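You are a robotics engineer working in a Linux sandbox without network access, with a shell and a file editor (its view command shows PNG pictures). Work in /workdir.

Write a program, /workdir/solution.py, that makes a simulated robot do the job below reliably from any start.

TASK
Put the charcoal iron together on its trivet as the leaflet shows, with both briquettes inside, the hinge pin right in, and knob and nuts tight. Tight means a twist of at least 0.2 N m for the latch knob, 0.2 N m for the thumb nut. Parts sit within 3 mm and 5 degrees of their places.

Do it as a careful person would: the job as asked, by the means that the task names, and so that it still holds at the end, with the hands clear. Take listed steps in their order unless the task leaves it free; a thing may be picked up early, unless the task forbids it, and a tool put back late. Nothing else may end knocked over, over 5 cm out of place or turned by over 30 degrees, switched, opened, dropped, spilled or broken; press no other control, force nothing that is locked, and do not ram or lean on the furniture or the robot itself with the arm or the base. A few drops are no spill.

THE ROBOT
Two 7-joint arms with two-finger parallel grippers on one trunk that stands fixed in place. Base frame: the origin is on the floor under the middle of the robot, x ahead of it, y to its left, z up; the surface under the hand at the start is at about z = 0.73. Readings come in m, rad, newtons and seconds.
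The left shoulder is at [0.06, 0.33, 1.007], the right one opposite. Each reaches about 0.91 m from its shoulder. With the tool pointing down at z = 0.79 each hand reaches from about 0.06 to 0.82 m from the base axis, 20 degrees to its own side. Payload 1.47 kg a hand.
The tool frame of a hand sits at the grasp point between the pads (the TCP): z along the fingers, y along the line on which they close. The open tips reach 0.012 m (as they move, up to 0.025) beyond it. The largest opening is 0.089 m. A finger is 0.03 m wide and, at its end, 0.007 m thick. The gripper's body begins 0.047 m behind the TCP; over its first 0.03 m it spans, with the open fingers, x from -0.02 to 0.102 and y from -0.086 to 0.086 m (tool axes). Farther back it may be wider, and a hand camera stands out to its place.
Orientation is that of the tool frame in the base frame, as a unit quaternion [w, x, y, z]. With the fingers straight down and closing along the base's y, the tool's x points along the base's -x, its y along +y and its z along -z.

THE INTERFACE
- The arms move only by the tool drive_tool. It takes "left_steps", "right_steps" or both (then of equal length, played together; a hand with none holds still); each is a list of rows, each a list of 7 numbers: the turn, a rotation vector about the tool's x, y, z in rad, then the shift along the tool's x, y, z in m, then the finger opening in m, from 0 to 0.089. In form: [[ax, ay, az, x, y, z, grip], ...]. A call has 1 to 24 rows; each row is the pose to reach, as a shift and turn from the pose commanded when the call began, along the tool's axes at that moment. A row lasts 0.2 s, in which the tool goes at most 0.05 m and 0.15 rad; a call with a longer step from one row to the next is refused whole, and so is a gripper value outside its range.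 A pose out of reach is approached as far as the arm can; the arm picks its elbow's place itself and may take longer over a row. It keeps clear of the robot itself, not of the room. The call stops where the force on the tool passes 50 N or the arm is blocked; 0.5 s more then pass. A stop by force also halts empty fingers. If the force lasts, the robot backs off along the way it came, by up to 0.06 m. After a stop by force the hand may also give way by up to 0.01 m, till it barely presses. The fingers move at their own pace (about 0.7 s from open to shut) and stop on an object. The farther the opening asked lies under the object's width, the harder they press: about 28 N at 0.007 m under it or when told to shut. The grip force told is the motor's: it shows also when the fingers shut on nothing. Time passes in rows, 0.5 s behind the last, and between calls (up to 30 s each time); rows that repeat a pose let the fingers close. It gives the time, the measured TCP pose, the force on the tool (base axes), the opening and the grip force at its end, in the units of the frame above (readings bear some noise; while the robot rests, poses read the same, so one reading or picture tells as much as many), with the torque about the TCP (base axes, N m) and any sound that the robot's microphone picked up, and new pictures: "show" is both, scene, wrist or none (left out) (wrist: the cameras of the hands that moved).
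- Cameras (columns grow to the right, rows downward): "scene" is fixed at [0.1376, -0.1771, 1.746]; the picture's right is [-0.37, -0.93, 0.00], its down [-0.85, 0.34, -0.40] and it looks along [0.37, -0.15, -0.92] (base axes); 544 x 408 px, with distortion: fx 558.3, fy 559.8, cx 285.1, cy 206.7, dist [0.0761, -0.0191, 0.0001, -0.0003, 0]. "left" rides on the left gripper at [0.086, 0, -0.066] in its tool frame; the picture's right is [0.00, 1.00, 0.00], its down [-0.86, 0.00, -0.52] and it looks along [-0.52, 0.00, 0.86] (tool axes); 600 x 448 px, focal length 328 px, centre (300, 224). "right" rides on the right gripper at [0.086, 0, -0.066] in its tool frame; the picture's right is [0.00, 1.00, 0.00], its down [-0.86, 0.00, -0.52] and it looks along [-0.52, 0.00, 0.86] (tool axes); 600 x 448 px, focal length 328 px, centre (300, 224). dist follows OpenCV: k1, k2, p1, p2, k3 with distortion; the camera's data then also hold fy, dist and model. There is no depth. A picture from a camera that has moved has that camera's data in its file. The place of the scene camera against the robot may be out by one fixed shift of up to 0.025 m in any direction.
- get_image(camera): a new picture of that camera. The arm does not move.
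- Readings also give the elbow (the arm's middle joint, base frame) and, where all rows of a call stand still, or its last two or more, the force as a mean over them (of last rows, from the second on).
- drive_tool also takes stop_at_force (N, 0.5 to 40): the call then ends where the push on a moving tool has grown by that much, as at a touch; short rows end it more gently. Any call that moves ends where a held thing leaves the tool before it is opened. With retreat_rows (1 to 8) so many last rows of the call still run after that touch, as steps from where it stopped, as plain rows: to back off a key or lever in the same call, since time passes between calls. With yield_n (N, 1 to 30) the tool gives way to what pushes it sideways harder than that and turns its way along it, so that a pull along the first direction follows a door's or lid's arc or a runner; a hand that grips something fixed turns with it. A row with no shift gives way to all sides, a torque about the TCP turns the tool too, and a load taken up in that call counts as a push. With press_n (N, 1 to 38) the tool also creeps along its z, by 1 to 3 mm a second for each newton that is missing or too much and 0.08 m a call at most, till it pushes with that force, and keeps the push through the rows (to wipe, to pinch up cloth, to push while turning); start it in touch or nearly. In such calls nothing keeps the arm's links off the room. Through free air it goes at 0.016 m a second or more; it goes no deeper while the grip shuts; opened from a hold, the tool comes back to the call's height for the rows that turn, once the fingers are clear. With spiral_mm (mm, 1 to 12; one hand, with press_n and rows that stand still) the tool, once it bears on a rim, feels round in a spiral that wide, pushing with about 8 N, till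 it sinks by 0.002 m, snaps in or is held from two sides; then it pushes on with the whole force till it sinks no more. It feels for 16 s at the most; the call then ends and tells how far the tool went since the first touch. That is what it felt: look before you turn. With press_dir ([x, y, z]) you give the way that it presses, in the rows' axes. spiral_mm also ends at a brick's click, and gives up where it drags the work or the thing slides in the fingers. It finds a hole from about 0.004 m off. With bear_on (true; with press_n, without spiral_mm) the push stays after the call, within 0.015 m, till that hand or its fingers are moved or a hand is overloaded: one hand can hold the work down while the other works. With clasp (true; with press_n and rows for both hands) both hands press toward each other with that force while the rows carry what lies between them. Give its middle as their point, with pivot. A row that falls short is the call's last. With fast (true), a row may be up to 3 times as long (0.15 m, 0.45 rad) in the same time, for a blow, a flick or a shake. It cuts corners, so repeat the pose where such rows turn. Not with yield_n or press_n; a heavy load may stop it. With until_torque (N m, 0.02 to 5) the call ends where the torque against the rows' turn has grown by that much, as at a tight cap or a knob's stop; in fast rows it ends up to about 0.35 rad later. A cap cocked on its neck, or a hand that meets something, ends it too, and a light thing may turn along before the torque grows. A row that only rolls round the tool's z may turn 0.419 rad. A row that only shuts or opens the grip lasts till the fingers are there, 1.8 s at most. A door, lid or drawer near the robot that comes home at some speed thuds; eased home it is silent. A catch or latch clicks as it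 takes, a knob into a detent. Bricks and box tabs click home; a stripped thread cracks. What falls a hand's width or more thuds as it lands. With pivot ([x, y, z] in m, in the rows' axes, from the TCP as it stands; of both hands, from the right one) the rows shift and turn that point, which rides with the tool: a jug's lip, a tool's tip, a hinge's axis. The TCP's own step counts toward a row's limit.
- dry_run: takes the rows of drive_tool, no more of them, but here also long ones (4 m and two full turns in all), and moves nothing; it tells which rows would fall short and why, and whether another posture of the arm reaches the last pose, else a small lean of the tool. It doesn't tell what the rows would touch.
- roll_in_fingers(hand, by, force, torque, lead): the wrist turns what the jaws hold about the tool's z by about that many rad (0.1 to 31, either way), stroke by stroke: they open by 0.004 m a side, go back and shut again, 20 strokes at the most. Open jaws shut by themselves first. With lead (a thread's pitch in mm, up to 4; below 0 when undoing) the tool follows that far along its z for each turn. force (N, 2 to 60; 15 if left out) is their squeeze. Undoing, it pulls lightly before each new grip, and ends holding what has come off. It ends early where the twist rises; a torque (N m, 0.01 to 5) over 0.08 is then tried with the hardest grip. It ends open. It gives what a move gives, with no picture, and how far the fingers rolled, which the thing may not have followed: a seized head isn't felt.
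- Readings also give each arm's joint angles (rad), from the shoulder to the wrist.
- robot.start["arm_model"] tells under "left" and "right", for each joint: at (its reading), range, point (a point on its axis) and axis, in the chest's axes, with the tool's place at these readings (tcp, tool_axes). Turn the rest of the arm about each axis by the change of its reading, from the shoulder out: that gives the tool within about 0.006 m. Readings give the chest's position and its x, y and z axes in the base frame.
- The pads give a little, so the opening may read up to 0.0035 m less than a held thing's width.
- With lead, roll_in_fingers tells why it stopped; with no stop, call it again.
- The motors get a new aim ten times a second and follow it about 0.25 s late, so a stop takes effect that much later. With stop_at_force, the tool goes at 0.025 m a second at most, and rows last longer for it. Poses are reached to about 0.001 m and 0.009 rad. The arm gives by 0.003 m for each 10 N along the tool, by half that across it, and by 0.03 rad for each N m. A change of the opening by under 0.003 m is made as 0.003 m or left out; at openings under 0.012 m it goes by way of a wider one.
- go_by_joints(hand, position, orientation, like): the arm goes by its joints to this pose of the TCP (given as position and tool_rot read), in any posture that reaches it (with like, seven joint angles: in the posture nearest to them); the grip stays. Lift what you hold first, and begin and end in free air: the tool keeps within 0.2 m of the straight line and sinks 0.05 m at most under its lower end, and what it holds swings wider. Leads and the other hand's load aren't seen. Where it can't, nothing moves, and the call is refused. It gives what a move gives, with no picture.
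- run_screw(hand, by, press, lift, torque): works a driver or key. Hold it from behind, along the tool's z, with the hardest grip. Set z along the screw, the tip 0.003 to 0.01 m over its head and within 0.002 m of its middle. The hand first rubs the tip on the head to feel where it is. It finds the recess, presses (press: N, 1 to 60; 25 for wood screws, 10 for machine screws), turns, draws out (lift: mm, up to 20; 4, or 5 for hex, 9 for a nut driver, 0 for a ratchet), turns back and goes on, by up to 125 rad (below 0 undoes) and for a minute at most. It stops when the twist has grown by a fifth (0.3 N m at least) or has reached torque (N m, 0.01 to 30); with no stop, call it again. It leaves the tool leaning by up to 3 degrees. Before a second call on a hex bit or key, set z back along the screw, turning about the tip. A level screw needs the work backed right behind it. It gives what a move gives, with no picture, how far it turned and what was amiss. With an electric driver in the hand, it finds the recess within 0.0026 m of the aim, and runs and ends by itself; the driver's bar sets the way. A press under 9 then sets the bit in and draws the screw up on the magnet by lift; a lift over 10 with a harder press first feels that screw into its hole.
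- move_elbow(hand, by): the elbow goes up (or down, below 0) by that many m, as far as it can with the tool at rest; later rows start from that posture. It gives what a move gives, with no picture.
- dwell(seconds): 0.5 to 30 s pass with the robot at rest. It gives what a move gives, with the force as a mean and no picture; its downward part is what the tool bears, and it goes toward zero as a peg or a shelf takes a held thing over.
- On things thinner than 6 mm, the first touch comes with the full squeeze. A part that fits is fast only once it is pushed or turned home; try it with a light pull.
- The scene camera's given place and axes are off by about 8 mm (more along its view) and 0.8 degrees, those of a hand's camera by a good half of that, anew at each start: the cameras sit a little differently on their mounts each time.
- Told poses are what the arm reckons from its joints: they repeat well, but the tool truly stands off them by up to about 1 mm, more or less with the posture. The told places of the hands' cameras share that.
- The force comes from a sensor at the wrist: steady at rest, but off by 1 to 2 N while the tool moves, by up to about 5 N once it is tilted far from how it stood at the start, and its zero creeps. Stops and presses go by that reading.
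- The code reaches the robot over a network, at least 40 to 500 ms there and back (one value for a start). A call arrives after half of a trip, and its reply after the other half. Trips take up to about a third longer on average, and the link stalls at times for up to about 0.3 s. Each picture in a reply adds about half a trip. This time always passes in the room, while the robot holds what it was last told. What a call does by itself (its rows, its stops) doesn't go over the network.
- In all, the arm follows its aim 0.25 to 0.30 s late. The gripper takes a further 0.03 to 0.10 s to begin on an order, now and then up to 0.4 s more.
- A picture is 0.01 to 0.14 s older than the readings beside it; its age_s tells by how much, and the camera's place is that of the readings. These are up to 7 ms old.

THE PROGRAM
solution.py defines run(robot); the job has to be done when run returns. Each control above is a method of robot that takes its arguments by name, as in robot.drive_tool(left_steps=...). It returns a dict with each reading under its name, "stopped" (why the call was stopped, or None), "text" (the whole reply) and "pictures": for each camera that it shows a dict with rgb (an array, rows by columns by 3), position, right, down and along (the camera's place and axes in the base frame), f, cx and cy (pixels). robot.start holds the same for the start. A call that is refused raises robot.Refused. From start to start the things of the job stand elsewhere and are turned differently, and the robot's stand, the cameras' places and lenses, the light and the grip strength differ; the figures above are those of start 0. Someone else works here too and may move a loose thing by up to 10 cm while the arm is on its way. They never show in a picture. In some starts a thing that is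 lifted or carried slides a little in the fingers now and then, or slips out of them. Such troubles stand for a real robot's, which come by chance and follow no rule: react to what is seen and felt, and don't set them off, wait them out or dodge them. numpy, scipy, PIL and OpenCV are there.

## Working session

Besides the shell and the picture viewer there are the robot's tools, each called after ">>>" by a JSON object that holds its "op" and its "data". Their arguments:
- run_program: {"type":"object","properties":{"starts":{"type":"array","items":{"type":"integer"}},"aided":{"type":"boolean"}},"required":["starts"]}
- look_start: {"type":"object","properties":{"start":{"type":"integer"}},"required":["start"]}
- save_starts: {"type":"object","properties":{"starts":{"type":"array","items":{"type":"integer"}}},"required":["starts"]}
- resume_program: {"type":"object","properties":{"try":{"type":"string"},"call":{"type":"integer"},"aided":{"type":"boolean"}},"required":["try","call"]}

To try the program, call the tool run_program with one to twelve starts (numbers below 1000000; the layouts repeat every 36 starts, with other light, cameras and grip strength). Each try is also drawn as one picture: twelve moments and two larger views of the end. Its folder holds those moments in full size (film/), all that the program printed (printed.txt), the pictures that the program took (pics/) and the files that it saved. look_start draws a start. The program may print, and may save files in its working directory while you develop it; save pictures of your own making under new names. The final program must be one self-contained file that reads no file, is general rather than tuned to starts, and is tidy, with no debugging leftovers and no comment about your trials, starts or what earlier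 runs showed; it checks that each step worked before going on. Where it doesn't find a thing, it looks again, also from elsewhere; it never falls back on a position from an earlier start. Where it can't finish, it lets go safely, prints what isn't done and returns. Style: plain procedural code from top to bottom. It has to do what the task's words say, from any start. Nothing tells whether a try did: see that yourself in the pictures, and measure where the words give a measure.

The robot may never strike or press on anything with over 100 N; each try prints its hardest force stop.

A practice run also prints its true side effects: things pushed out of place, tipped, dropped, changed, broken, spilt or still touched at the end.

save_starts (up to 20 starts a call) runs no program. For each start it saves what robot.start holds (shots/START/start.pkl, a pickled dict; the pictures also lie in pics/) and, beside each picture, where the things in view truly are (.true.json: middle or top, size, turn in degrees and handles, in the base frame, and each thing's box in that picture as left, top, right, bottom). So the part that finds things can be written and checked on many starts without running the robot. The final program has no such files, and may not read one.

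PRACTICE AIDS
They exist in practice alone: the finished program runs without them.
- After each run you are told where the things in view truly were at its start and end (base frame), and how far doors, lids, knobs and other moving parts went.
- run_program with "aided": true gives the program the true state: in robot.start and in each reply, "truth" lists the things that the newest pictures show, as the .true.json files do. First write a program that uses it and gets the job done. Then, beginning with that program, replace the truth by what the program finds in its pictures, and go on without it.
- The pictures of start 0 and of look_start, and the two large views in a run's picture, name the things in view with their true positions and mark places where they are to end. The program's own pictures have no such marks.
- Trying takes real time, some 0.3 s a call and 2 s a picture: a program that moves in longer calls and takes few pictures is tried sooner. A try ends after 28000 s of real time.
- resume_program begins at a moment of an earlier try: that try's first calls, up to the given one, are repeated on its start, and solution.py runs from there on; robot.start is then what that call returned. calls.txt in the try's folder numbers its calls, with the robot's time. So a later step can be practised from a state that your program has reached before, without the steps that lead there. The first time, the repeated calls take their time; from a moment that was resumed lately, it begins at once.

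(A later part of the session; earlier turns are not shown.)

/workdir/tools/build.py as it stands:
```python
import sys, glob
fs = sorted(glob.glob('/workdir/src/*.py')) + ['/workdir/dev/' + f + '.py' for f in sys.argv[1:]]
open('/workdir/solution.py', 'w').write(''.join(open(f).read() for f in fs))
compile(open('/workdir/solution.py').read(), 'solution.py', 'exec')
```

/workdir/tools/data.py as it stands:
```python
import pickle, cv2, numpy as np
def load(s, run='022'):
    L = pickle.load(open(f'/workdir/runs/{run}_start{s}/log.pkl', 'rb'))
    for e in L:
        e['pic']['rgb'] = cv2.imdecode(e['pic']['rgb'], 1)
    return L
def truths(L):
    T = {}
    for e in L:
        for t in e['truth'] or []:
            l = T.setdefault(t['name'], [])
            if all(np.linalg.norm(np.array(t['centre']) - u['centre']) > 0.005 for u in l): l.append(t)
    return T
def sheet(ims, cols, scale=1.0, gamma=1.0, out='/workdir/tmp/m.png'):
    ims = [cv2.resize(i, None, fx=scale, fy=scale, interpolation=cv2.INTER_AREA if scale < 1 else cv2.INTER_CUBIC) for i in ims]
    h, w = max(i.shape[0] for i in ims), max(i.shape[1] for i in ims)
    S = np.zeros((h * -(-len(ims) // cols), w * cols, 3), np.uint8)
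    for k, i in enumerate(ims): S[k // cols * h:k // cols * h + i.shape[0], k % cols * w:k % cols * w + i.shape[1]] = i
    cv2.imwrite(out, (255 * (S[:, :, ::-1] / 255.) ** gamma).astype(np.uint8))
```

```bash
cd /workdir && cat src/9_job.py; cat dev/log.py dev/drop.py dev/odd.py
```

```text
# ------------------------------------------------------------------ putting parts in their places

SNUG, TIGHT, FIRM, PITCH = 0.2, 0.23, 0.3, 1.0


def seat_of(step):
    return thing_named(step['base'])['pose'] @ step['seat']


def yaw_for(step):
    return heading(thing_named(step['base'])['pose'][:3, 0]) + step['yaw']


def tool_at(step, rise=0.0):
    """The tool pose at which the held part stands that far over its place."""
    wanted = pointing_down((0, 0, 0), yaw_for(step)) @ STATE['hold']
    return moved(z=rise) @ spun_like(step['name'], seat_of(step), wanted) @ inverse(STATE['hold'])


def sight_iron(name, views):
    """Fit the body or the lid afresh, with whatever else stands in the pictures' way."""
    thing = thing_named(name)
    others = [(SHAPES[other['name']], other['pose']) for other in known() if other.get('placed') and other is not thing]
    views = [dict(view, blockers=view['blockers'] + others) for view in views]
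    near, far = (fit(name, thing['pose'], views, (doubt, doubt, 0.4, 0.01, 0.01, 0.5 * doubt)) for doubt in (1.5, 6))
    pose = far if support(name, far, views) > 1.2 * support(name, near, views) + 0.05 else near
    score = support(name, pose, views)
    if score > 0.15 * STATE['clarity']:
        change = pose @ inverse(thing['pose'])
        for other in known():
            if other.get('placed') or other['name'] in ('body', 'trivet'):
                other['pose'] = change @ other['pose']
    return score


def hover(step, start):
    """Bring the held part to where its way in starts, measuring the iron and the hold on the way.

    A heavy part goes straight there at first, rather than hang half over the rim.
    """
    sides = () if 'weight' in GRIPS[step['name']] and not STATE['setbacks'] else (55, -55)
    for _ in range(3):
        views = []
        for pose in sorted((aloft(aloft(start()) @ moved(y=side)) for side in sides), key=lambda pose: length((pose - STATE['aim'])[:2, 3])):
            travel(pose)
            views.append(take_view())
        if views:
            measure_hold(views)
            sight_iron(step['base'], views)
        travel(moved(z=10) @ start())
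        views.append(take_view())
        sight_iron(step['base'], views)
        change = measure_hold(views[-1:])
        if not ready_to_place(step['name'], STATE['hold']):
            raise Setback('it has slid in the fingers')
        if change < 2:
            return


def work_in(start, goal, limit, row, pitch, tries, slack=0.8):
    """Feel the held part along a line, trying a spiral of offsets wherever it catches; returns how far short it stays."""
    way, whole = unit(goal[:3, 3] - start[:3, 3]), length(goal[:3, 3] - start[:3, 3])
    across = unit(np.cross(way, (0.3, 0.5, 0.8)))
    centre, best, count = np.zeros(3), 0.0, 0
    while count < tries:
        offset = centre + pitch * np.sqrt(count) * (np.cos(2.4 * count) * across + np.sin(2.4 * count) * np.cross(way, across))
        move(moved(*offset + max(best - 2.5, 0) * way) @ start)
        stopped = move(moved(*offset) @ goal, step=row, stop_at_force=limit)
        gone = (tool_pose()[:3, 3] - start[:3, 3]) @ way
        if not stopped or gone > whole - slack:
            return 0.0
        if gone > best + 2:
            centre, count = offset, 0
        best, count = max(best, gone), count + 1
        shift((max(best - 2.5, 0) - gone) * way, rest=0)
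    return whole - best


def find_hole(step, depth):
    """Get the held part over the end of its stud or rod and that far down it."""
    hover(step, lambda: tool_at(step, step['entry']))
    if work_in(tool_at(step, step['entry'] + 3), tool_at(step, step['entry'] - depth), 1.2, 0.4, 0.5, 22):
        raise Setback("its hole wasn't found")


def lower(step, limit, row, tries):
    """Let the held part down from where it is; returns how far over its place it stays."""
    goal = moved(z=tool_at(step, -5)[2, 3] - STATE['aim'][2, 3]) @ STATE['aim']
    work_in(STATE['aim'], goal, limit, row, 0.3, tries, slack=6.8)
    feel(moved(z=goal[2, 3] - STATE['aim'][2, 3]) @ STATE['aim'], min(limit, 3), 0.8)
    return tool_pose()[2, 3] - tool_at(step)[2, 3]


def lay_inside(step):
    hover(step, lambda: tool_at(step, step['entry']))
    move(tool_at(step, step['entry']))
    if abs(lower(step, 3, 2, 9)) > 4:
        raise Setback("it doesn't come down on its place")
    let_go(step['release'], 10)


def close_lid(step):
    find_hole(step, 5)
    if abs(lower(step, 2.5, 0.8, 9)) > 2.5:
        raise Setback("it doesn't come down on its place")
    let_go(step['release'], 10)


def slip_on(step):
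    """Slide a part down its rod; if it binds on the way, let it go and press it down with the finger tips."""
    find_hole(step, 5)
    part, high = STATE['held'], lower(step, 7, 2.5, 4)
    let_go(step['release'], 10)
    if high > 2:
        top = apply(seat_of(step), (0, 0, SHAPES[step['name']]['points'][:, 2].max()))
        touch = pointing_down(top + finger_reach(13) * UP, yaw_of(STATE['aim']))
        shift((touch[2, 3] + high + 8 - STATE['aim'][2, 3]) * UP, step=15)
        STATE['width'] = 13
        move(moved(z=high + 8) @ touch, rest=2)
        high = feel(moved(z=-4) @ touch, 8, 2) - 4
        shift(15 * UP)
        part['pose'] = moved(z=high) @ seat_of(step)
    if abs(high) > 3.5:
        raise Setback("it doesn't come down on its place")


def push_pin(step):
    """Start the pin through the lugs, then push it home by its head with the edge of one finger."""
    def drawn_back(distance):
        return moved(*-distance * along) @ tool_at(step)

    along, width = seat_of(step)[:3, 0], GRIPS['pin']['width'] + 6
    hover(step, lambda: drawn_back(54))
    front = 16 - STATE['hold'][0, 3]
    if work_in(drawn_back(52), drawn_back(27 + front), 2.5, 0.8, 0.6, 14) > 8:
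        move(drawn_back(56), step=3)
        raise Setback("it doesn't go into the lugs")
    pin, seat = STATE['held'], seat_of(step)
    pin['pose'], STATE['held'] = tool_pose() @ STATE['hold'], None
    set_grip(width)
    home = seat @ pointing_down((-18 - 15.7, width / 2 + 4.6, finger_reach(width) - 5), 180)
    behind = moved(*((pin['pose'] - seat)[:3, 3] @ along - 5) * along) @ home
    shift((behind - STATE['aim'])[:3, 3] @ along * along, step=8)
    move(behind)
    for limit in (2.5, 4.0, 8.0, 8.0, 12.0):
        feel(moved(*6 * along) @ home, limit, 0.7)
        out = (home - tool_pose())[:3, 3] @ along
        if out < 1 and limit > 3 or out < 2 and limit > 4:
            break
    shift(-8 * along)
    pin['pose'] = moved(*-out * along) @ seat
    if not -4.5 < out < 2.5:
        raise Impasse("the pin doesn't go home")


def tight(twists):
    """Whether the twists read show that it is firm, or else tight and turned on till the fingers slip."""
    return max(twists, default=0) > (TIGHT if len(twists) > 20 else FIRM)


def turn_home(step, rest_twist, twists):
    """Turn the gripped knob or nut to the end of a stroke; once it is snug, go by small steps and note the twist at each."""
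    def left():
        return wrap(yaw_of(STATE['aim']) - yaw_for(step)) + step['stroke']

    poses = rolls(STATE['aim'], left())
    if drive(poses + poses[-1:], anchored=True, until_torque=SNUG):
        while left() > -10 and not tight(twists):
            drive([STATE['aim'] @ turned(z=3)] * 3, anchored=True)
            twists.append(twist() - rest_twist)


def screw_on(step):
    """Start a knob or nut on its thread, then run it down and tighten it in strokes."""
    find_hole(step, 4.2)
    rest_twist, twists = twist(), []
    feel(moved(z=-6) @ STATE['aim'], 3, 0.4)
    axis, rise = (tool_pose() @ STATE['hold'])[:2, 3], tool_pose()[2, 3] - tool_at(step)[2, 3]
    STATE['held']['pose'], STATE['held'] = seat_of(step), None
    shift(-0.8 * UP, anchored=True)
    for turns in np.arange(0, 10, step['stroke'] / 360):
        before = tool_pose()
        turn_home(step, rest_twist, twists)
        if tight(twists):
            let_go(step['release'], 10)
            STATE['short'] = rise - turns * PITCH
            if rise - turns * PITCH > 3:
                raise Impasse(f"the {step['name']} binds before it is down")
            return
        swing = turned(z=yaw_of(tool_pose()) - yaw_of(before))[:2, :2]
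        axis += 0.3 * (np.linalg.solve(np.eye(2) - swing, tool_pose()[:2, 3] - swing @ before[:2, 3]) - axis)
        grip = pointing_down((*axis, seat_of(step)[2, 3] + 3 + finger_reach(opening())), yaw_of(STATE['aim']) + step['stroke'])
        poses = [STATE['aim']] + rolls(STATE['aim'], -step['stroke']) + [grip]
        drive(poses, [step['release']] * len(poses))
        rest_twist = twist()
        drive([STATE['aim'], moved(z=-0.6) @ STATE['aim']], [0, 0], anchored=True)
        if opening() < 0.8 * GRIPS[step['name']]['width']:
            break
    let_go(step['release'], 10)
    raise Setback("it doesn't come tight")


STEPS = [
    dict(name='grate', way=lay_inside, base='body', seat=moved(80.4, 0, 12), yaw=180, entry=64, release=16),
    *[dict(name='briquette', way=lay_inside, base='body', seat=moved(x, 0, 23), yaw=210, entry=52, release=39) for x in (32, 114)],
    dict(name='lid', way=close_lid, base='body', seat=moved(0, 0, 66), yaw=0, entry=16, release=28),
    dict(name='pin', way=push_pin, base='body', seat=moved(HINGE_X, -22.5, HINGE_Z) @ turned(z=90), yaw=270),
    dict(name='knob', way=screw_on, base='body', seat=moved(STUD_X, 0, 77), yaw=210, entry=11.5, release=36, stroke=60),
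    *[dict(name='pillar', way=slip_on, base='lid', seat=moved(x, 0, LID_TOP), yaw=270, entry=94.5, release=30) for x in ROD_XS],
    dict(name='handle', way=slip_on, base='lid', seat=moved(75, 0, 67), yaw=180, entry=38.5, release=40),
    *[dict(name='nut', way=screw_on, base='lid', seat=moved(x, 0, 93), yaw=330, entry=12.5, release=38, stroke=120) for x in ROD_XS],
]


def carry_out(step):
    for setbacks in range(8):
        STATE['setbacks'] = setbacks
        try:
            fetch(step['name'])
            part = STATE['held']
            step['way'](step)
            part.update(placed=True, pose=spun_like(step['name'], seat_of(step), part['pose']))
            return True
        except Setback as setback:
            print(f"{step['name']}: {setback}")
    return False


def withdraw():
    """Put down what the hand still holds and lift the hand clear."""
    try:
        if STATE['held']:
            set_down()
        travel(aloft(moved(z=max(STATE['table'] + 280 - STATE['aim'][2, 3], 0)) @ STATE['aim']))
    except Setback as setback:
        print(f'withdrawing the hand: {setback}')


def run(robot):
    begin(robot)
    left = list(STEPS)
    try:
        survey()
        while left and carry_out(left[0]):
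            left.pop(0)
    except (Setback, Impasse) as trouble:
        print(trouble)
    withdraw()
    print('not done: ' + ', '.join(step['name'] for step in left) if left else 'done')


# ---- dev hook
import pickle, sys, time, traceback, copy, os
np.set_printoptions(suppress=True, linewidth=200, precision=1)
_TR, _MV, _V, _N = open('trace.txt', 'w'), open('moves.txt', 'w'), [], [0]
_NAMES = {'charcoal iron body': 'body', 'iron lid': 'lid', 'fire grate': 'grate', 'charcoal briquette': 'briquette', 'wooden handle': 'handle', 'hinge pin': 'pin', 'latch knob': 'knob', 'thumb nut': 'nut', 'handle pillar': 'pillar'}
_MID = dict(body=(87.5, 0, 44.5), lid=(87.5, 0, 53), grate=(0, 0, 24), briquette=(0, 0, 18), handle=(0, 0, 13), pin=(14.5, 0, 0), knob=(0, 0, 15.5), nut=(0, 0, 7), pillar=(0, 0, 28))
_T = {}
def log(*a):
    print('%4d %5.0f' % (_N[0], STATE['reply']['time']), *a, file=_TR, flush=True)
def _ps(P):
    return '%s y%.1f t%.1f' % (P[:3, 3], heading(P[:3, 0]), tilt_of(P))
def _ts(P):
    return '%s y%.1f t%.1f' % (P[:3, 3], yaw_of(P) % 360, 180 - tilt_of(P))
def _err(name, pose):
    c = apply(pose, _MID.get(name, (0, 0, 0)))
    ts = [t for t in _T.get('now') or [] if _NAMES.get(t['name']) == name]
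    if not ts: return ''
    t = min(ts, key=lambda t: length(1000 * np.array(t['centre']) - c))
    return 'err %s dy%.1f truetilt %s' % (c - 1000 * np.array(t['centre']), wrap(heading(pose[:3, 0]) - t['yaw'] - dict(pin=90, knob=30).get(name, 0), KINDS[name][1]), t['tilt'])
_call = call
def call(name, **a):
    _N[0] += 1
    r = _call(name, **a)
    if r.get('truth'): _T['now'] = r['truth']
    f, st = sys._getframe(1), []
    while f and f.f_code.co_name != 'run':
        if f.f_code.co_name not in ('w', 'drive', 'carry_out'): st.append(f.f_code.co_name)
        f = f.f_back
    extra = [l for l in r['text'].split('\n') if not l.startswith(('time', 'left', 'right', 'chest', 'pictures', 'truth'))]
    print(_N[0], '%.1f' % r['time'], '/'.join(st[::-1]), len(a.get('right_steps', ())), _ts(tool_pose()), 'F', force(), 'T', r['right_ft_torque'], 'w%.1f' % opening(), r['right_gripper_force'], 'el%.0f/%.0f' % (elbow_swing(), 1000 * r['right_elbow'][1] - max(STATE['side'], -999)), '|'.join(extra)[:200], file=_MV, flush=True)
    if name == 'move_elbow': log('ELBOW now %.0f' % elbow_swing())
    if r['stopped'] and 'stop_at_force' not in a and 'until_torque' not in a: log('STOPPED', r['stopped'], '/'.join(st[::-1]))
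    if 'right' in (r.get('pictures') or {}):
        p = r['pictures']['right']
        _V.append(dict(call=_N[0], stack=st[::-1], tool=tool_pose(), width=opening(), hold=STATE.get('hold'), held=STATE['held'] and STATE['held']['name'], mount=STATE['mount'], truth=r.get('truth'),
                       pic={k: v for k, v in p.items() if k != 'rgb'}, things=copy.deepcopy(STATE['things'])))
    return r
def _wrap(name, before=None, after=None):
    if name not in globals(): return
    f = globals()[name]
    def w(*a, **k):
        b = before and before(*a, **k)
        if b: log(name, b)
        try: r = f(*a, **k)
        except Setback as e:
            if not getattr(e, 'told', 0): log(name, 'SETBACK', e); e.told = 1
            raise
        s = after and after(r, *a, **k)
        if s: log(name, '->', s)
        return r
    globals()[name] = w
def _snap(step):
    pickle.dump(_V, open('views.pkl', 'wb'))
    k = next(i for i, s in enumerate(STEPS) if s is step)
    pickle.dump(dict(state={a: b for a, b in STATE.items() if a not in ('robot', 'reply')}, call=_N[0], step=k), open('state%d.pkl' % k, 'wb'))
    return '==== %d %s' % (k, step['name'])
def _lean(h): return '%s lean %.1f side %.1f' % (h[:3, 3], -np.degrees(np.arctan2(h[0, 2], -h[2, 2])), np.degrees(h[1, 2]))
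_wrap('carry_out', _snap)
_wrap('take_stock', None, lambda r, v: 'table %.1f side %.0f clar %.2f mount %s %s\n' % (STATE['table'], STATE['side'], STATE['clarity'], (inverse(GIVEN_MOUNT) @ STATE['mount'])[:3, 3], turn_of(inverse(GIVEN_MOUNT) @ STATE['mount'])) + '\n'.join('      %s %s %.2f' % (t['name'], _ps(t['pose']), t.get('score', 0)) for t in STATE['things']))
_wrap('plan_grip', None, lambda r, t, tr: '%s tool %s hold %s' % (t['name'], _ts(t['pose'] @ r[0]), _lean(r[1])))
_wrap('sight', None, lambda r, t, v: '%s s%.2f %s' % (_ps(t['pose']), support(t['name'], t['pose'], block_views(v[-1:])), _err(t['name'], t['pose'])))
_wrap('pick_up', None, lambda r, t: 'w%.1f hold %s' % (opening(), _lean(STATE['hold'])))
_wrap('measure_hold', None, lambda r, v: '%s s%.2f %s' % (_lean(STATE['hold']), support(STATE['held']['name'], STATE['hold'], [dict(u, tool=np.eye(4), blockers=()) for u in v]), _err(STATE['held']['name'], tool_pose() @ STATE['hold'])))
_wrap('sight_iron', None, lambda r, n, v: '%s %s s%.2f %s' % (n, _ps(thing_named(n)['pose']), r, _err(n, thing_named(n)['pose'])))
def _w0(*a, **k): _T['w0'] = _N[0], a[0][:3, 3]
_wrap('work_in', _w0, lambda r, *a, **k: 'short %.1f calls %d moved %s' % (r, _N[0] - _T['w0'][0], tool_pose()[:3, 3] - _T['w0'][1]))
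_wrap('lower', None, lambda r, *a, **k: '%.1f' % r)
_wrap('feel', None, lambda r, *a, **k: r and '%.1f F %s' % (r, force()))
_wrap('let_go', lambda *a, **k: 'F %s T %s' % (force(), twist()))
def _s0(): _T['was'] = [t for t in STATE['things'] if t.get('lost')]; return 'for ' + ' '.join(n for n in GRIPS if lacking(n))
_wrap('search', _s0, lambda r: ' '.join('%s %s s%.2f %s' % (t['name'], _ps(t['pose']), t['score'], _err(t['name'], t['pose'])) for t in _T['was'] if not t['lost']) + ' lacking: ' + ' '.join(n for n in GRIPS if lacking(n)))
_wrap('set_down', lambda *a: 'start')
_wrap('confirm', None, lambda r, s, p: '%.1f' % r)
_wrap('turn_home', None, lambda r, s, t0, ts: ts and 'yaw %.0f rest %.2f: %s' % (yaw_of(tool_pose()) % 360, t0, ' '.join('%.2f' % t for t in ts)))
_wrap('screw_on', None, lambda r, s: 'strokes done, short %.1f' % STATE['short'])
_wrap('withdraw', None, lambda r: STATE['robot'].start.get('truth') and take_view() and 'FINAL ' + ' '.join(_err(t['name'], t['pose']).replace('err', t['name']) for t in STATE['things'] if t.get('placed')))
import fcntl
cv2.setNumThreads(1)
def _locked(name):
    f = globals()[name]
    def w(*a, **k):
        if _T.get('lock'): return f(*a, **k)
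        _T['lock'] = True
        with open('/tmp/heavy%d.lock' % (os.getpid() % 3), 'w') as h:
            fcntl.flock(h, fcntl.LOCK_EX)
            try: return f(*a, **k)
            finally: _T['lock'] = False
    globals()[name] = w
for _n in ('find_body', 'take_stock', 'find_anywhere'): _locked(_n)
_run = run
def run(robot):
    try:
        if 'RESUME' in globals():
            d = pickle.load(open(RESUME, 'rb'))
            STATE.update(d['state'], robot=robot, reply=robot.start); _N[0] = d['call']
            STATE['aim'] = tool_pose()
            globals()['begin'] = globals()['survey'] = lambda *a: None
            _all = list(STEPS)
            _co = globals()['carry_out']
            globals()['carry_out'] = lambda s: True if [i for i, t in enumerate(STEPS) if t is s][0] < d['step'] or [i for i, t in enumerate(STEPS) if t is s][0] >= globals().get('UPTO', 99) else _co(s)
        _run(robot)
    except Exception:
        log(traceback.format_exc()); print(traceback.format_exc()[-600:])
    pickle.dump(_V, open('views.pkl', 'wb'))
    log('END cpu %.0f' % time.process_time())

import random
_R = random.Random(os.getpid() + int(time.time()))
_drive, _pick = drive, pick_up
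_D = dict(at=None, done=set())
def pick_up(thing):
    _pick(thing)
    _D['at'] = None
    if id(thing) not in _D['done'] and _R.random() < globals().get('DROP', {}).get(thing['name'], 0.4):
        _D['at'] = STATE['reply']['time'] + _R.uniform(1.0, 6.0)
    _D['done'].add(id(thing))
def drive(poses, widths=None, anchored=False, **options):
    if STATE['held'] and _D['at'] is not None and not options and len(poses) > 2:
        k = max(int((_D['at'] - STATE['reply']['time']) / 0.2), 0)
        if k < len(poses):
            _D['at'] = None
            w = opening() + 5
            poses = poses[:k + 3]
            _drive(poses, [0] * k + [w] * (len(poses) - k))
            log('DROP', STATE['held']['name'], _ps(tool_pose() @ STATE['hold']))
            _drive([STATE['aim']] * 3, [0] * 3)
            log('DROP FAILED'); raise Setback('drop failed')
    return _drive(poses, widths, anchored, **options)

def _odd(step):
    if step is not STEPS[0]: return True
    for name in GRIPS:
        for t in list(loose(name)):
            try:
                g, h = plan_grip(t, [])
                if ready_to_place(name, h) and tilt_of(t['pose'] @ g) > 170: continue
            except Setback: pass
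            log('==== odd', name)
            STATE['things'] = [t] + [u for u in STATE['things'] if u is not t]
            for _ in range(3):
                try:
                    fetch(name); take_view(); log('GOT', name, _err(name, tool_pose() @ STATE['hold'])); set_down(); travel(aloft(STATE['aim'] @ moved(z=-60))); take_view(); log('LEFT', _err(name, t['pose'])); break
                except Setback as e: log('fail', e)
    return True
carry_out = _odd
```

```bash
cd /workdir && cat tools/st.sh tools/stock.py tools/plans.py tools/nogrip.py tools/env.py && time sh tools/st.sh 2>&1 | tail -40
```

```text
export OMP_NUM_THREADS=1 OPENBLAS_NUM_THREADS=1; (python3 tools/stock.py 0 1 2 3 4 5 > tmp/o1 2>&1 & python3 tools/stock.py 6 7 8 9 10 11 > tmp/o2 2>&1; wait); cat tmp/o1 tmp/o2
exec(open('/workdir/tools/env.py').read())
for s in map(int,sys.argv[1:]):
    L=load(s); T=truths(L); STATE.update(mount=GIVEN_MOUNT,things=[],held=None,table=730.0,clarity=0.8); V=[mkview(e,0) for e in L[:12]]
    t0=time.process_time(); calibrate_mount(V); find_body(V); calibrate_mount(V+[mkview(e,0) for e in L[12:15]],known(),()); take_stock(V); out=[]
    for t in STATE['things']:
        n=t['name']
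        if n not in MID: continue
        tr=[u for k,ts in T.items() if NAMES.get(k)==n for u in ts]
        u=min(tr,key=lambda u:length(np.array(u['centre'])*1000-apply(t['pose'],MID[n]))); d=length(np.array(u['centre'])*1000-apply(t['pose'],MID[n]))
        out.append(f"{n[:3]} {t['score']:.2f}"+(f"!{d:.0f}" if d>2.5 else '')+(f"/t{tilt_of(t['pose']):.0f}({u['tilt']})" if tilt_of(t['pose'])>0.5 or (u['tilt'] and n!='pin') else ''))
    print(s,len(STATE['things']),f"tab {STATE['table']:.1f} side {STATE['side']-T['charcoal iron body'][0]['centre'][1]*1000:.0f} {time.process_time()-t0:.0f}s",' '.join(out),flush=True)
    pickle.dump({k:STATE[k] for k in ('things','table','side','area','mount','table colour','clarity')},open(f'/workdir/tmp/stock{s}.pkl','wb'))
exec(open('/workdir/tools/env.py').read())
class R: start=pickle.load(open('shots/0/start.pkl','rb'))
for s in map(int,sys.argv[1:]):
    begin(R); STATE.update(pickle.load(open(f'tmp/stock{s}.pkl','rb'))); out=[]; t0=time.time()
    for step in STEPS:
        t=loose(step['name'])[0]
        try:
            g,h=plan_grip(t,[]); tool=t['pose']@g; lean=-np.degrees(np.arctan2(h[0,2],-h[2,2])); G=GRIPS[t['name']]
            less=G['depths'][0]-(finger_reach(G['width'])-apply(h,G['at'])[2]); c=crowding(tool,hand_hull(G['width'],G['wide']),[t])
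            out.append(f"{t['name'][:3]} y{yaw_of(tool)%360:.0f}"+(f" L{lean:.0f}" if abs(lean)>.5 else '')+(f" T{180-tilt_of(tool):.0f}" if tilt_of(tool)<179 else '')+(f" d-{less:.0f}" if less>.5 else '')+(' IND' if not ready_to_place(t['name'],h) else '')+(f' c{c:.1f}' if c>1 else '')+(f' wall{wall_gap(tool,hand_hull(G["width"],G["wide"])):.0f}' if wall_gap(tool,hand_hull(G['width'],G['wide']))<8 else '')+(f' el{elbow_gap(tool):.0f}' if elbow_gap(tool)<40 else ''))
        except Setback as e: out.append(t['name']+' NONE')
        t.update(placed=True,pose=thing_named(step['base'])['pose']@step['seat'])
    print(s,f'{time.time()-t0:.0f}s',', '.join(out),flush=True)
exec(open('/workdir/tools/env.py').read())
import random
class R: start=pickle.load(open('shots/0/start.pkl','rb'))
rng=random.Random(int(sys.argv[1])); res={}
for n in range(int(sys.argv[2])):
    s=rng.randrange(12); k=rng.choice([1,2,4,5,6,7,8,9,10])
    begin(R); STATE.update(pickle.load(open(f'tmp/stock{s}.pkl','rb')))
    for step in STEPS[:k]:
        loose(step['name'])[0].update(placed=True,pose=thing_named(step['base'])['pose']@step['seat'])
    name=STEPS[k]['name']; t=loose(name)[0]; B=thing_named('body')['pose']
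    tilt=rng.choice([(0,0,0)]*2+[q for q in KINDS[name][2] if q in ((0,90,0),(90,0,0),(0,180,0))])
    while True:
        p=apply(B,(rng.uniform(-80,280),rng.uniform(-130,130),0)); t['pose']=moved(p[0],p[1])@turned(z=rng.uniform(0,360))@resting(name,tilt,STATE['table'])
        P=points_of(t); gaps={id(o):distance_to(SHAPES[o['name']],apply(inverse(o['pose']),P)).min() for o in known() if o is not t}
        g=gaps[id(thing_named('trivet'))]
        if min(gaps.values())>0 and g<35: break
    t0=time.time()
    try: plan_grip(t,[]); r='ok'
    except Setback:
        keep=STATE['things']; STATE['things']=[o for o in keep if o is t or o.get('placed') or o['name'] not in GRIPS]
        try: plan_grip(t,[]); r='neigh'
        except Setback: r='NONE'
    res.setdefault(r,[]).append(name)
    if r!='ok': print(s,k,name,tilt,r,'body-frame',apply(inverse(B),middle_of(name,t['pose']))[:2].round(),'gap %.0f'%g,'bx %.0f'%B[0,3],'%.0fs'%(time.time()-t0),flush=True)
print({k:len(v) for k,v in res.items()})
import sys, pickle, time; sys.path.insert(0, '/workdir/tools')
from data import *
import glob
for f in sorted(glob.glob('/workdir/src/*.py')): exec(compile(open(f).read(), f, 'exec'))
np.set_printoptions(suppress=True, linewidth=170, precision=2)
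NOMINAL = GIVEN_MOUNT; STATE['mount'] = NOMINAL.copy()
NAMES = {'charcoal iron body': 'body', 'iron lid': 'lid', 'fire grate': 'grate', 'charcoal briquette': 'briquette', 'wooden handle': 'handle', 'hinge pin': 'pin', 'latch knob': 'knob', 'thumb nut': 'nut', 'handle pillar': 'pillar'}
MID = dict(body=(87.5, 0, 44.5), lid=(87.5, 0, 53), grate=(0, 0, 24), briquette=(0, 0, 18), handle=(0, 0, 13), pin=(14.5, 0, 0), knob=(0, 0, 15.5), nut=(0, 0, 7), pillar=(0, 0, 28))
def true_pose(t):
    n = NAMES[t['name']]
    return moved(*(np.array(t['centre']) * 1000)) @ turned(z=t['yaw'] + dict(pin=90, knob=30).get(n, 0)) @ moved(*(-np.array(MID[n])))
def mkview(e, camrot=True):
    tp, tR = e['pose']; T = np.eye(4); T[:3, :3] = tR; T[:3, 3] = np.array(tp) * 1000
    p = e['pic']
    if camrot: T[:3, :3] = np.array([p['right'], p['down'], p['along']]).T @ NOMINAL[:3, :3].T
    T = pose_of(T[:3, 3], turn_of(T))
    v = view_of(p, T, e['w'] * 1000); v['tag'] = e.get('tag'); v['blockers'] = []; return v
def overlay(view, items, scale=3, crop=True, gamma=0.7, pad=15):
    im = cv2.resize((255 * (view['rgb'] / 255.) ** gamma).astype(np.uint8), None, fx=scale, fy=scale, interpolation=cv2.INTER_CUBIC); allp = []
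    for shape, cam in items:
        f, px, n = sighted(shape, view, cam); allp.append(px)
        for p in px: cv2.circle(im, tuple(np.rint(((p + 0.5) * scale - 0.5) * 4).astype(int)), 3, (0, 255, 0), -1, cv2.LINE_AA, 2)
    allp = np.vstack(allp)
    if crop and len(allp):
        a, b = np.maximum(allp.min(0) - pad, 0).astype(int) * scale, (allp.max(0) + pad).astype(int) * scale
        im = im[a[1]:b[1], a[0]:b[0]]
    return im
def incam(view, pose): return inverse(view['tool'] @ STATE['mount']) @ pose
import os, json
def run_views(folder):
    """views of a logged run, by call number"""
    V = pickle.load(open(f'/workdir/runs/{folder}/views.pkl', 'rb'))
    fs = sorted(glob.glob(f'/workdir/runs/{folder}/pics/*_right.png'), key=lambda f: int(os.path.basename(f).split('_')[0]))[1:]
    for k, v in enumerate(V):
        own = f'/workdir/runs/{folder}/v{v["call"]}.png'
        v['file'] = own if os.path.exists(own) else fs[k] if k < len(fs) else None
    return {v['call']: v for v in V}
def as_view(v):
    STATE['mount'] = v['mount']; STATE['things'] = v['things']; STATE['held'] = None
    w = view_of(dict(v['pic'], rgb=cv2.imread(v['file'])[:, :, ::-1].copy()), v['tool'], v['width'])
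    w['blockers'] = [(SHAPES[v['held']], v['tool'] @ v['hold'])] if v['held'] else []
    return w
def truth_of(v, name):
    return [true_pose(t) for t in v['truth'] if NAMES.get(t['name']) == name]
0 14 tab 729.0 side -360 26s bod 0.94 gra 0.89 han 0.74 lid 0.62 nut 0.98 nut 0.94 pil 0.84 bri 0.80 pil 0.79 bri 0.79 kno 0.74 pin 0.53
1 14 tab 729.4 side -360 18s bod 1.02 gra 0.98 han 0.87 lid 0.61 nut 0.96 nut 0.95 pil 0.95 kno 0.90 pil 0.88 bri 0.85 bri 0.78 pin 0.70
2 14 tab 728.6 side -360 18s bod 1.00 gra 0.96 han 0.90 lid 0.62 pil 1.01 nut 0.92 nut 0.92 pil 0.89 bri 0.88 bri 0.81 kno 0.78 pin 0.71
3 14 tab 728.5 side -361 18s bod 1.17 gra 1.15 han 0.89 lid 0.73 nut 1.10 nut 1.04 pil 1.03 pil 1.00 bri 0.95 bri 0.94 kno 0.93 pin 0.70
4 14 tab 728.7 side -361 19s bod 1.07 gra 1.10 han 0.97 lid 0.73 nut 1.10 pil 1.06 nut 1.03 pil 1.02 bri 0.98 bri 0.95 pin 0.76 kno 0.69/t8(9)
5 14 tab 729.1 side -361 16s bod 1.11 han 0.98 gra 0.98 lid 0.73 pil 1.18 pil 1.12 nut 1.05 nut 1.03 bri 0.93 pin 0.92 bri 0.91 kno 0.91
6 14 tab 729.0 side -360 25s bod 1.12 gra 1.06 han 0.93 lid 0.79 pil 1.08 pil 1.01 bri 0.88 nut 0.88 bri 0.87 kno 0.84 pin 0.68 nut 0.96/t53(49)
7 14 tab 729.5 side -360 18s bod 1.05 gra 1.07 han 0.89 lid 0.68 pil 1.05 pil 1.03 bri 0.97 bri 0.90 kno 0.88 pin 0.80 nut 0.77 nut 0.75
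8 14 tab 728.5 side -360 18s bod 1.05 gra 0.99 han 0.90 lid 0.65 nut 1.16/t15(14) nut 1.13 pil 1.05 pil 0.97 bri 0.86 bri 0.84 kno 0.83 pin 0.67
9 14 tab 728.5 side -362 17s bod 0.89 gra 0.98 han 0.84 lid 0.66 nut 0.93 nut 0.89 pil 0.87 bri 0.82 bri 0.81 pil 0.79 pin 0.62 kno 0.62
10 14 tab 728.5 side -362 17s bod 0.95 gra 1.00 han 0.82 lid 0.71 nut 1.43 bri 0.91 pil 0.88 bri 0.87 pil 0.79 nut 0.76 pin 0.70 kno 0.66
11 14 tab 728.9 side -361 17s bod 0.69 gra 0.73 han 0.54 lid 0.53 pil 0.91 pil 0.81 nut 0.76!3/t11(0) nut 0.74 bri 0.71 kno 0.69 bri 0.64 pin 0.55
real	1m59.748s
user	3m48.125s
sys	0m4.549s
```

```bash
cd /workdir && export OMP_NUM_THREADS=1 OPENBLAS_NUM_THREADS=1; (python3 tools/plans.py 0 1 2 3 4 5 > tmp/o1 2>&1 & python3 tools/plans.py 6 7 8 9 10 11 > tmp/o2 2>&1; wait); cat tmp/o1 tmp/o2; python3 tools/build.py log
```

```text
0 6s gra y160, bri y181, bri y198, lid y267, pin y180 d-2, kno y261 L8 T8 IND, pil y166, pil y205 L-8 T8, han y111, nut y93, nut y65
1 7s gra y272, bri y208, bri y149, lid y265, pin y180 d-2, kno y120, pil y180, pil y195, han y178 T29 d-8 IND wall3, nut y166, nut y267
2 6s gra y262, bri y211, bri y201, lid y256, pin y180 d-2, kno y205, pil y211, pil y256, han y101, nut y253, nut y121
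3 7s gra y265, bri y201, bri y260, lid y269, pin y180 d-2, kno y161 d-2, pil y192, pil y252, han y34, nut y161, nut y149 d-2
4 15s gra y179, bri y128, bri y151, lid y83, pin y180 d-2, kno y242 L16 T9 IND wall2, pil y282, pil y168, han y112, nut y88 L8 T8 IND c1.8, nut y168
5 7s gra y169 L-8 T8, bri y195, bri y148, lid y95, pin y180 d-2, kno y158 d-2, pil y226, pil y176, han y261, nut y222 d-2, nut y164 d-2
6 9s gra y270, bri y225, bri y208, lid y96, pin y180 d-2, kno y157 d-2, pil y198, pil y146, han y256, nut y165, nut y91 L45 T8 d-4 IND c1.9
7 8s gra y92, bri y187, bri y168, lid y256, pin y180 d-2 IND, kno y265 d-2, pil y197 L-8 T8, pil y206 L8 T8 wall6, han y128, nut y150 d-2, nut y170
8 7s gra y172, bri y210, bri y163, lid y94, pin y180 d-2, kno y198, pil y152, pil y184, han y215 L8 T8 wall3, nut y45 T15 d-4 c3.3, nut y152
9 7s gra y293, bri y204, bri y156, lid y266, pin y180 d-2, kno y219 IND wall0, pil y182, pil y152, han y246, nut y104 d-2, nut y92
10 6s gra y207, bri y245, bri y184, lid y267, pin y180 d-2, kno y196, pil y109, pil y130, han y128 L8 T8, nut y163, nut y177
11 6s gra y263, bri y202, bri y165, lid y254, pin y180 d-2, kno y212, pil y162, pil y238 L8 T8 wall2, han y85, nut y234 T11 d-4, nut y256 d-2
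```

>>> {"op": "run_program", "data": {"starts": [1,3,4,6,8,11], "aided": true}}

```text
start 1: the program ran to its end; ended at 1593 s after 714 calls; force stops 0; side effects: none; picture: runs/032_start1/film.png
truly, at the start (base frame, m): fire grate middle [0.632, -0.019, 0.754], turned -88.0 degrees; charcoal briquette middle [0.366, 0.024, 0.748], turned -61.0 degrees; charcoal briquette middle [0.377, -0.105, 0.748], turned -122.0 degrees; iron lid middle [0.665, -0.227, 0.783], turned -95.0 degrees; hinge pin middle [0.537, -0.52, 0.746], turned -90.0 degrees; handle pillar middle [0.361, -0.348, 0.758], turned 164.0 degrees; handle pillar middle [0.362, -0.204, 0.758], turned -101.0 degrees; wooden handle middle [0.545, -0.583, 0.743], turned -2.0 degrees; latch knob middle [0.504, -0.434, 0.753], turned -62.0 degrees; thumb nut middle [0.63, -0.399, 0.737], turned 112.0 degrees; thumb nut middle [0.726, -0.409, 0.737], turned 62.0 degrees; charcoal iron body middle [0.51, -0.243, 0.791], turned -90.0 degrees; pressure screw middle [0.555, 0.115, 0.767], turned -90.0 degrees; wing nut middle [0.485, 0.145, 0.749], turned -90.0 degrees; crank middle [0.372, 0.18, 0.741], turned 0.0 degrees
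truly, at the end (base frame, m): fire grate middle [0.51, -0.235, 0.783], turned -90.0 degrees; charcoal briquette middle [0.51, -0.268, 0.788], turned -91.0 degrees; charcoal briquette middle [0.51, -0.186, 0.788], turned 149.0 degrees; iron lid middle [0.51, -0.243, 0.866], turned -91.0 degrees; hinge pin middle [0.503, -0.144, 0.822], turned -91.0 degrees; handle pillar middle [0.51, -0.28, 0.852], turned 156.0 degrees; handle pillar middle [0.511, -0.18, 0.852], turned -131.0 degrees; wooden handle middle [0.51, -0.23, 0.893], turned -91.0 degrees; latch knob middle [0.509, -0.326, 0.839], turned -72.0 degrees; thumb nut middle [0.51, -0.18, 0.913], turned 164.0 degrees; thumb nut middle [0.509, -0.28, 0.913], turned 16.0 degrees; charcoal iron body middle [0.51, -0.243, 0.791], turned -91.0 degrees; wing nut middle [0.485, 0.23, 0.749], turned -90.0 degrees; crank middle [0.372, 0.18, 0.741], turned 0.0 degrees; thick washer middle [0.565, 0.245, 0.749], turned -90.0 degrees; leaflet middle [0.869, -0.138, 0.863], turned -91.0 degrees
pillar: it doesn't come down on its place
pillar: it isn't where it was
done

start 3: the program ran to its end; ended at 1043 s after 618 calls; force stops 0; side effects: none; picture: runs/032_start3/film.png
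truly, at the start (base frame, m): fire grate middle [0.485, -0.032, 0.754], turned 85.0 degrees; charcoal briquette middle [0.375, -0.089, 0.748], turned 170.0 degrees; charcoal briquette middle [0.309, -0.067, 0.748], turned 110.0 degrees; iron lid middle [0.63, -0.217, 0.783], turned -91.0 degrees; hinge pin middle [0.487, -0.52, 0.746], turned -90.0 degrees; handle pillar middle [0.541, -0.333, 0.758], turned 69.0 degrees; handle pillar middle [0.574, -0.495, 0.758], turned 40.0 degrees; wooden handle middle [0.324, -0.334, 0.743], turned 34.0 degrees; latch knob middle [0.406, -0.505, 0.753], turned -19.0 degrees; thumb nut middle [0.486, -0.396, 0.745], turned 75.0 degrees; thumb nut middle [0.471, -0.451, 0.745], turned -62.0 degrees; pressure screw middle [0.505, 0.115, 0.767], turned -90.0 degrees; charcoal iron body middle [0.46, -0.243, 0.791], turned -90.0 degrees; wing nut middle [0.435, 0.145, 0.749], turned -90.0 degrees; spacer tube middle [0.58, 0.1, 0.764], turned -90.0 degrees; crank middle [0.322, 0.18, 0.741], turned 0.0 degrees
truly, at the end (base frame, m): fire grate middle [0.46, -0.234, 0.783], turned -90.0 degrees; charcoal briquette middle [0.459, -0.268, 0.788], turned 30.0 degrees; charcoal briquette middle [0.46, -0.187, 0.788], turned 30.0 degrees; iron lid middle [0.46, -0.243, 0.866], turned -90.0 degrees; hinge pin middle [0.452, -0.144, 0.822], turned -91.0 degrees; handle pillar middle [0.46, -0.28, 0.852], turned 51.0 degrees; handle pillar middle [0.46, -0.181, 0.852], turned -25.0 degrees; wooden handle middle [0.46, -0.23, 0.893], turned 89.0 degrees; latch knob middle [0.459, -0.326, 0.839], turned -73.0 degrees; thumb nut middle [0.46, -0.28, 0.913], turned 143.0 degrees; thumb nut middle [0.46, -0.18, 0.913], turned -8.0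 degrees; charcoal iron body middle [0.459, -0.243, 0.791], turned -90.0 degrees; upper roller middle [0.324, 0.49, 0.759], turned 180.0 degrees; lower roller middle [0.404, 0.475, 0.759], turned 180.0 degrees; wing nut middle [0.435, 0.23, 0.749], turned -90.0 degrees; crank middle [0.322, 0.18, 0.741], turned 0.0 degrees
done

start 4: the program ran to its end; ended at 921 s after 503 calls; force stops 0; side effects: none; picture: runs/032_start4/film.png
truly, at the start (base frame, m): fire grate middle [0.559, -0.012, 0.754], turned 179.0 degrees; charcoal briquette middle [0.385, 0.076, 0.748], turned 61.0 degrees; charcoal briquette middle [0.411, -0.14, 0.748], turned -23.0 degrees; iron lid middle [0.66, -0.421, 0.783], turned -97.0 degrees; hinge pin middle [0.537, -0.52, 0.746], turned -90.0 degrees; handle pillar middle [0.372, -0.44, 0.758], turned 11.0 degrees; handle pillar middle [0.676, -0.141, 0.758], turned -170.0 degrees; wooden handle middle [0.386, -0.269, 0.743], turned 112.0 degrees; latch knob middle [0.451, -0.552, 0.747], turned 62.0 degrees; thumb nut middle [0.452, -0.376, 0.737], turned -90.0 degrees; thumb nut middle [0.518, -0.442, 0.745], turned -101.0 degrees; pressure screw middle [0.555, 0.115, 0.767], turned -90.0 degrees; wing nut middle [0.485, 0.145, 0.749], turned -90.0 degrees; charcoal iron body middle [0.51, -0.243, 0.791], turned -90.0 degrees; crank middle [0.372, 0.18, 0.741], turned 0.0 degrees; spacer tube middle [0.63, 0.1, 0.764], turned -90.0 degrees
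truly, at the end (base frame, m): fire grate middle [0.511, -0.236, 0.783], turned -90.0 degrees; charcoal briquette middle [0.51, -0.27, 0.788], turned 30.0 degrees; charcoal briquette middle [0.51, -0.187, 0.788], turned -30.0 degrees; iron lid middle [0.51, -0.243, 0.866], turned -91.0 degrees; hinge pin middle [0.503, -0.144, 0.822], turned -91.0 degrees; handle pillar middle [0.431, -0.375, 0.738], turned 168.0 degrees; handle pillar middle [0.512, -0.181, 0.852], turned 66.0 degrees; wooden handle middle [0.386, -0.269, 0.743], turned 112.0 degrees; latch knob middle [0.509, -0.326, 0.839], turned -72.0 degrees; thumb nut middle [0.452, -0.376, 0.737], turned -90.0 degrees; thumb nut middle [0.518, -0.442, 0.745], turned -101.0 degrees; charcoal iron body middle [0.51, -0.243, 0.791], turned -91.0 degrees; upper roller middle [0.374, 0.49, 0.759], turned 180.0 degrees; lower roller middle [0.454, 0.475, 0.759], turned 180.0 degrees; wing nut middle [0.485, 0.23, 0.749], turned -90.0 degrees; crank middle [0.372, 0.18, 0.741], turned 0.0 degrees
briquette: it isn't where it was
pillar: it slipped out of the fingers
pillar: it slipped out of the fingers
pillar: there is no way to grip it
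pillar: there is no way to grip it
pillar: there is no way to grip it
pillar: there is no way to grip it
pillar: there is no way to grip it
pillar: there is no way to grip it
pillar: there is no way to grip it
not done: pillar, handle, nut, nut

start 6: the program ran to its end; ended at 1570 s after 782 calls; force stops 0; side effects: none; picture: runs/032_start6/film.png
truly, at the start (base frame, m): fire grate middle [0.452, -0.066, 0.754], turned -90.0 degrees; charcoal briquette middle [0.32, -0.042, 0.748], turned 178.0 degrees; charcoal briquette middle [0.313, -0.178, 0.748], turned 134.0 degrees; iron lid middle [0.591, -0.329, 0.783], turned -84.0 degrees; hinge pin middle [0.487, -0.57, 0.746], turned -90.0 degrees; handle pillar middle [0.341, -0.279, 0.758], turned 48.0 degrees; handle pillar middle [0.365, -0.372, 0.758], turned 72.0 degrees; wooden handle middle [0.298, -0.386, 0.743], turned -104.0 degrees; latch knob middle [0.405, -0.536, 0.753], turned 37.0 degrees; thumb nut middle [0.422, -0.434, 0.742], turned -69.0 degrees; thumb nut middle [0.458, -0.506, 0.745], turned 165.0 degrees; pressure screw middle [0.505, 0.065, 0.767], turned -90.0 degrees; wing nut middle [0.435, 0.095, 0.749], turned -90.0 degrees; charcoal iron body middle [0.46, -0.293, 0.791], turned -90.0 degrees; spacer tube middle [0.58, 0.05, 0.764], turned -90.0 degrees; crank middle [0.322, 0.13, 0.741], turned 0.0 degrees
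truly, at the end (base frame, m): fire grate middle [0.46, -0.285, 0.783], turned -91.0 degrees; charcoal briquette middle [0.46, -0.237, 0.788], turned 89.0 degrees; charcoal briquette middle [0.459, -0.318, 0.788], turned 29.0 degrees; iron lid middle [0.46, -0.293, 0.866], turned -90.0 degrees; hinge pin middle [0.452, -0.194, 0.822], turned -90.0 degrees; handle pillar middle [0.461, -0.23, 0.852], turned 22.0 degrees; handle pillar middle [0.46, -0.33, 0.852], turned 100.0 degrees; wooden handle middle [0.461, -0.28, 0.893], turned 90.0 degrees; latch knob middle [0.459, -0.376, 0.839], turned -12.0 degrees; thumb nut middle [0.46, -0.33, 0.913], turned -33.0 degrees; thumb nut middle [0.461, -0.23, 0.913], turned -137.0 degrees; charcoal iron body middle [0.459, -0.293, 0.791], turned -90.0 degrees; lower roller middle [0.404, 0.425, 0.759], turned 180.0 degrees; leaflet middle [0.799, -0.245, 0.863], turned -83.0 degrees; wing nut middle [0.435, 0.18, 0.749], turned -90.0 degrees; thick washer middle [0.515, 0.195, 0.749], turned -90.0 degrees
nut: it won't lie straight in the fingers
nut: it won't lie straight in the fingers
done

start 8: the program ran to its end; ended at 1251 s after 662 calls; force stops 0; side effects: none; picture: runs/032_start8/film.png
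truly, at the start (base frame, m): fire grate middle [0.6, -0.112, 0.754], turned 172.0 degrees; charcoal briquette middle [0.353, 0.034, 0.748], turned 13.0 degrees; charcoal briquette middle [0.427, -0.122, 0.748], turned 60.0 degrees; iron lid middle [0.661, -0.355, 0.783], turned -86.0 degrees; hinge pin middle [0.538, -0.57, 0.746], turned -90.0 degrees; handle pillar middle [0.375, -0.325, 0.758], turned 23.0 degrees; handle pillar middle [0.348, -0.518, 0.758], turned 49.0 degrees; wooden handle middle [0.382, -0.599, 0.743], turned -145.0 degrees; latch knob middle [0.48, -0.497, 0.753], turned -102.0 degrees; thumb nut middle [0.463, -0.43, 0.739], turned -98.0 degrees; thumb nut middle [0.403, -0.47, 0.737], turned 176.0 degrees; pressure screw middle [0.555, 0.065, 0.767], turned -90.0 degrees; wing nut middle [0.485, 0.095, 0.749], turned -90.0 degrees; crank middle [0.372, 0.13, 0.741], turned 0.0 degrees; charcoal iron body middle [0.51, -0.293, 0.791], turned -90.0 degrees; spacer tube middle [0.63, 0.05, 0.764], turned -90.0 degrees
truly, at the end (base frame, m): fire grate middle [0.51, -0.285, 0.783], turned -90.0 degrees; charcoal briquette middle [0.51, -0.236, 0.788], turned -30.0 degrees; charcoal briquette middle [0.509, -0.318, 0.788], turned -30.0 degrees; iron lid middle [0.51, -0.293, 0.866], turned -90.0 degrees; hinge pin middle [0.502, -0.194, 0.822], turned -90.0 degrees; handle pillar middle [0.51, -0.33, 0.852], turned 23.0 degrees; handle pillar middle [0.511, -0.23, 0.852], turned 75.0 degrees; wooden handle middle [0.511, -0.279, 0.893], turned 90.0 degrees; latch knob middle [0.509, -0.376, 0.839], turned 169.0 degrees; thumb nut middle [0.51, -0.33, 0.913], turned 58.0 degrees; thumb nut middle [0.511, -0.23, 0.913], turned -122.0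 degrees; charcoal iron body middle [0.51, -0.292, 0.791], turned -90.0 degrees; upper roller middle [0.374, 0.44, 0.759], turned -180.0 degrees; lower roller middle [0.454, 0.426, 0.759], turned -180.0 degrees; leaflet middle [0.844, -0.193, 0.863], turned -87.0 degrees; wing nut middle [0.485, 0.18, 0.749], turned -90.0 degrees
grate: it isn't where it was
nut: the hand met something
done

start 11: the program ran to its end; ended at 1158 s after 622 calls; force stops 0; side effects: none; picture: runs/032_start11/film.png
truly, at the start (base frame, m): fire grate middle [0.636, -0.044, 0.754], turned 83.0 degrees; charcoal briquette middle [0.443, -0.02, 0.748], turned 74.0 degrees; charcoal briquette middle [0.492, -0.126, 0.748], turned 112.0 degrees; iron lid middle [0.75, -0.267, 0.783], turned -106.0 degrees; hinge pin middle [0.637, -0.52, 0.746], turned -90.0 degrees; handle pillar middle [0.591, -0.436, 0.766], turned -87.0 degrees; handle pillar middle [0.427, -0.558, 0.758], turned -37.0 degrees; wooden handle middle [0.513, -0.376, 0.743], turned -95.0 degrees; latch knob middle [0.475, -0.52, 0.745], turned -29.0 degrees; thumb nut middle [0.646, -0.477, 0.745], turned -137.0 degrees; thumb nut middle [0.72, -0.534, 0.737], turned 42.0 degrees; charcoal iron body middle [0.61, -0.243, 0.791], turned -90.0 degrees; pressure screw middle [0.655, 0.115, 0.767], turned -90.0 degrees; wing nut middle [0.585, 0.145, 0.749], turned -90.0 degrees; crank middle [0.472, 0.18, 0.741], turned 0.0 degrees; spacer tube middle [0.73, 0.1, 0.764], turned -90.0 degrees
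truly, at the end (base frame, m): fire grate middle [0.61, -0.235, 0.783], turned -91.0 degrees; charcoal briquette middle [0.61, -0.269, 0.788], turned 30.0 degrees; charcoal briquette middle [0.61, -0.187, 0.788], turned 30.0 degrees; iron lid middle [0.61, -0.244, 0.866], turned -91.0 degrees; hinge pin middle [0.603, -0.144, 0.822], turned -91.0 degrees; handle pillar middle [0.612, -0.181, 0.852], turned -69.0 degrees; handle pillar middle [0.61, -0.281, 0.852], turned -97.0 degrees; wooden handle middle [0.611, -0.23, 0.893], turned -91.0 degrees; latch knob middle [0.609, -0.326, 0.839], turned -131.0 degrees; thumb nut middle [0.61, -0.281, 0.913], turned -166.0 degrees; thumb nut middle [0.611, -0.181, 0.913], turned 11.0 degrees; charcoal iron body middle [0.61, -0.243, 0.791], turned -90.0 degrees; leaflet middle [0.957, -0.173, 0.863], turned -94.0 degrees; crank middle [0.472, 0.18, 0.741], turned 0.0 degrees; wing nut middle [0.585, 0.23, 0.749], turned -90.0 degrees
done
```

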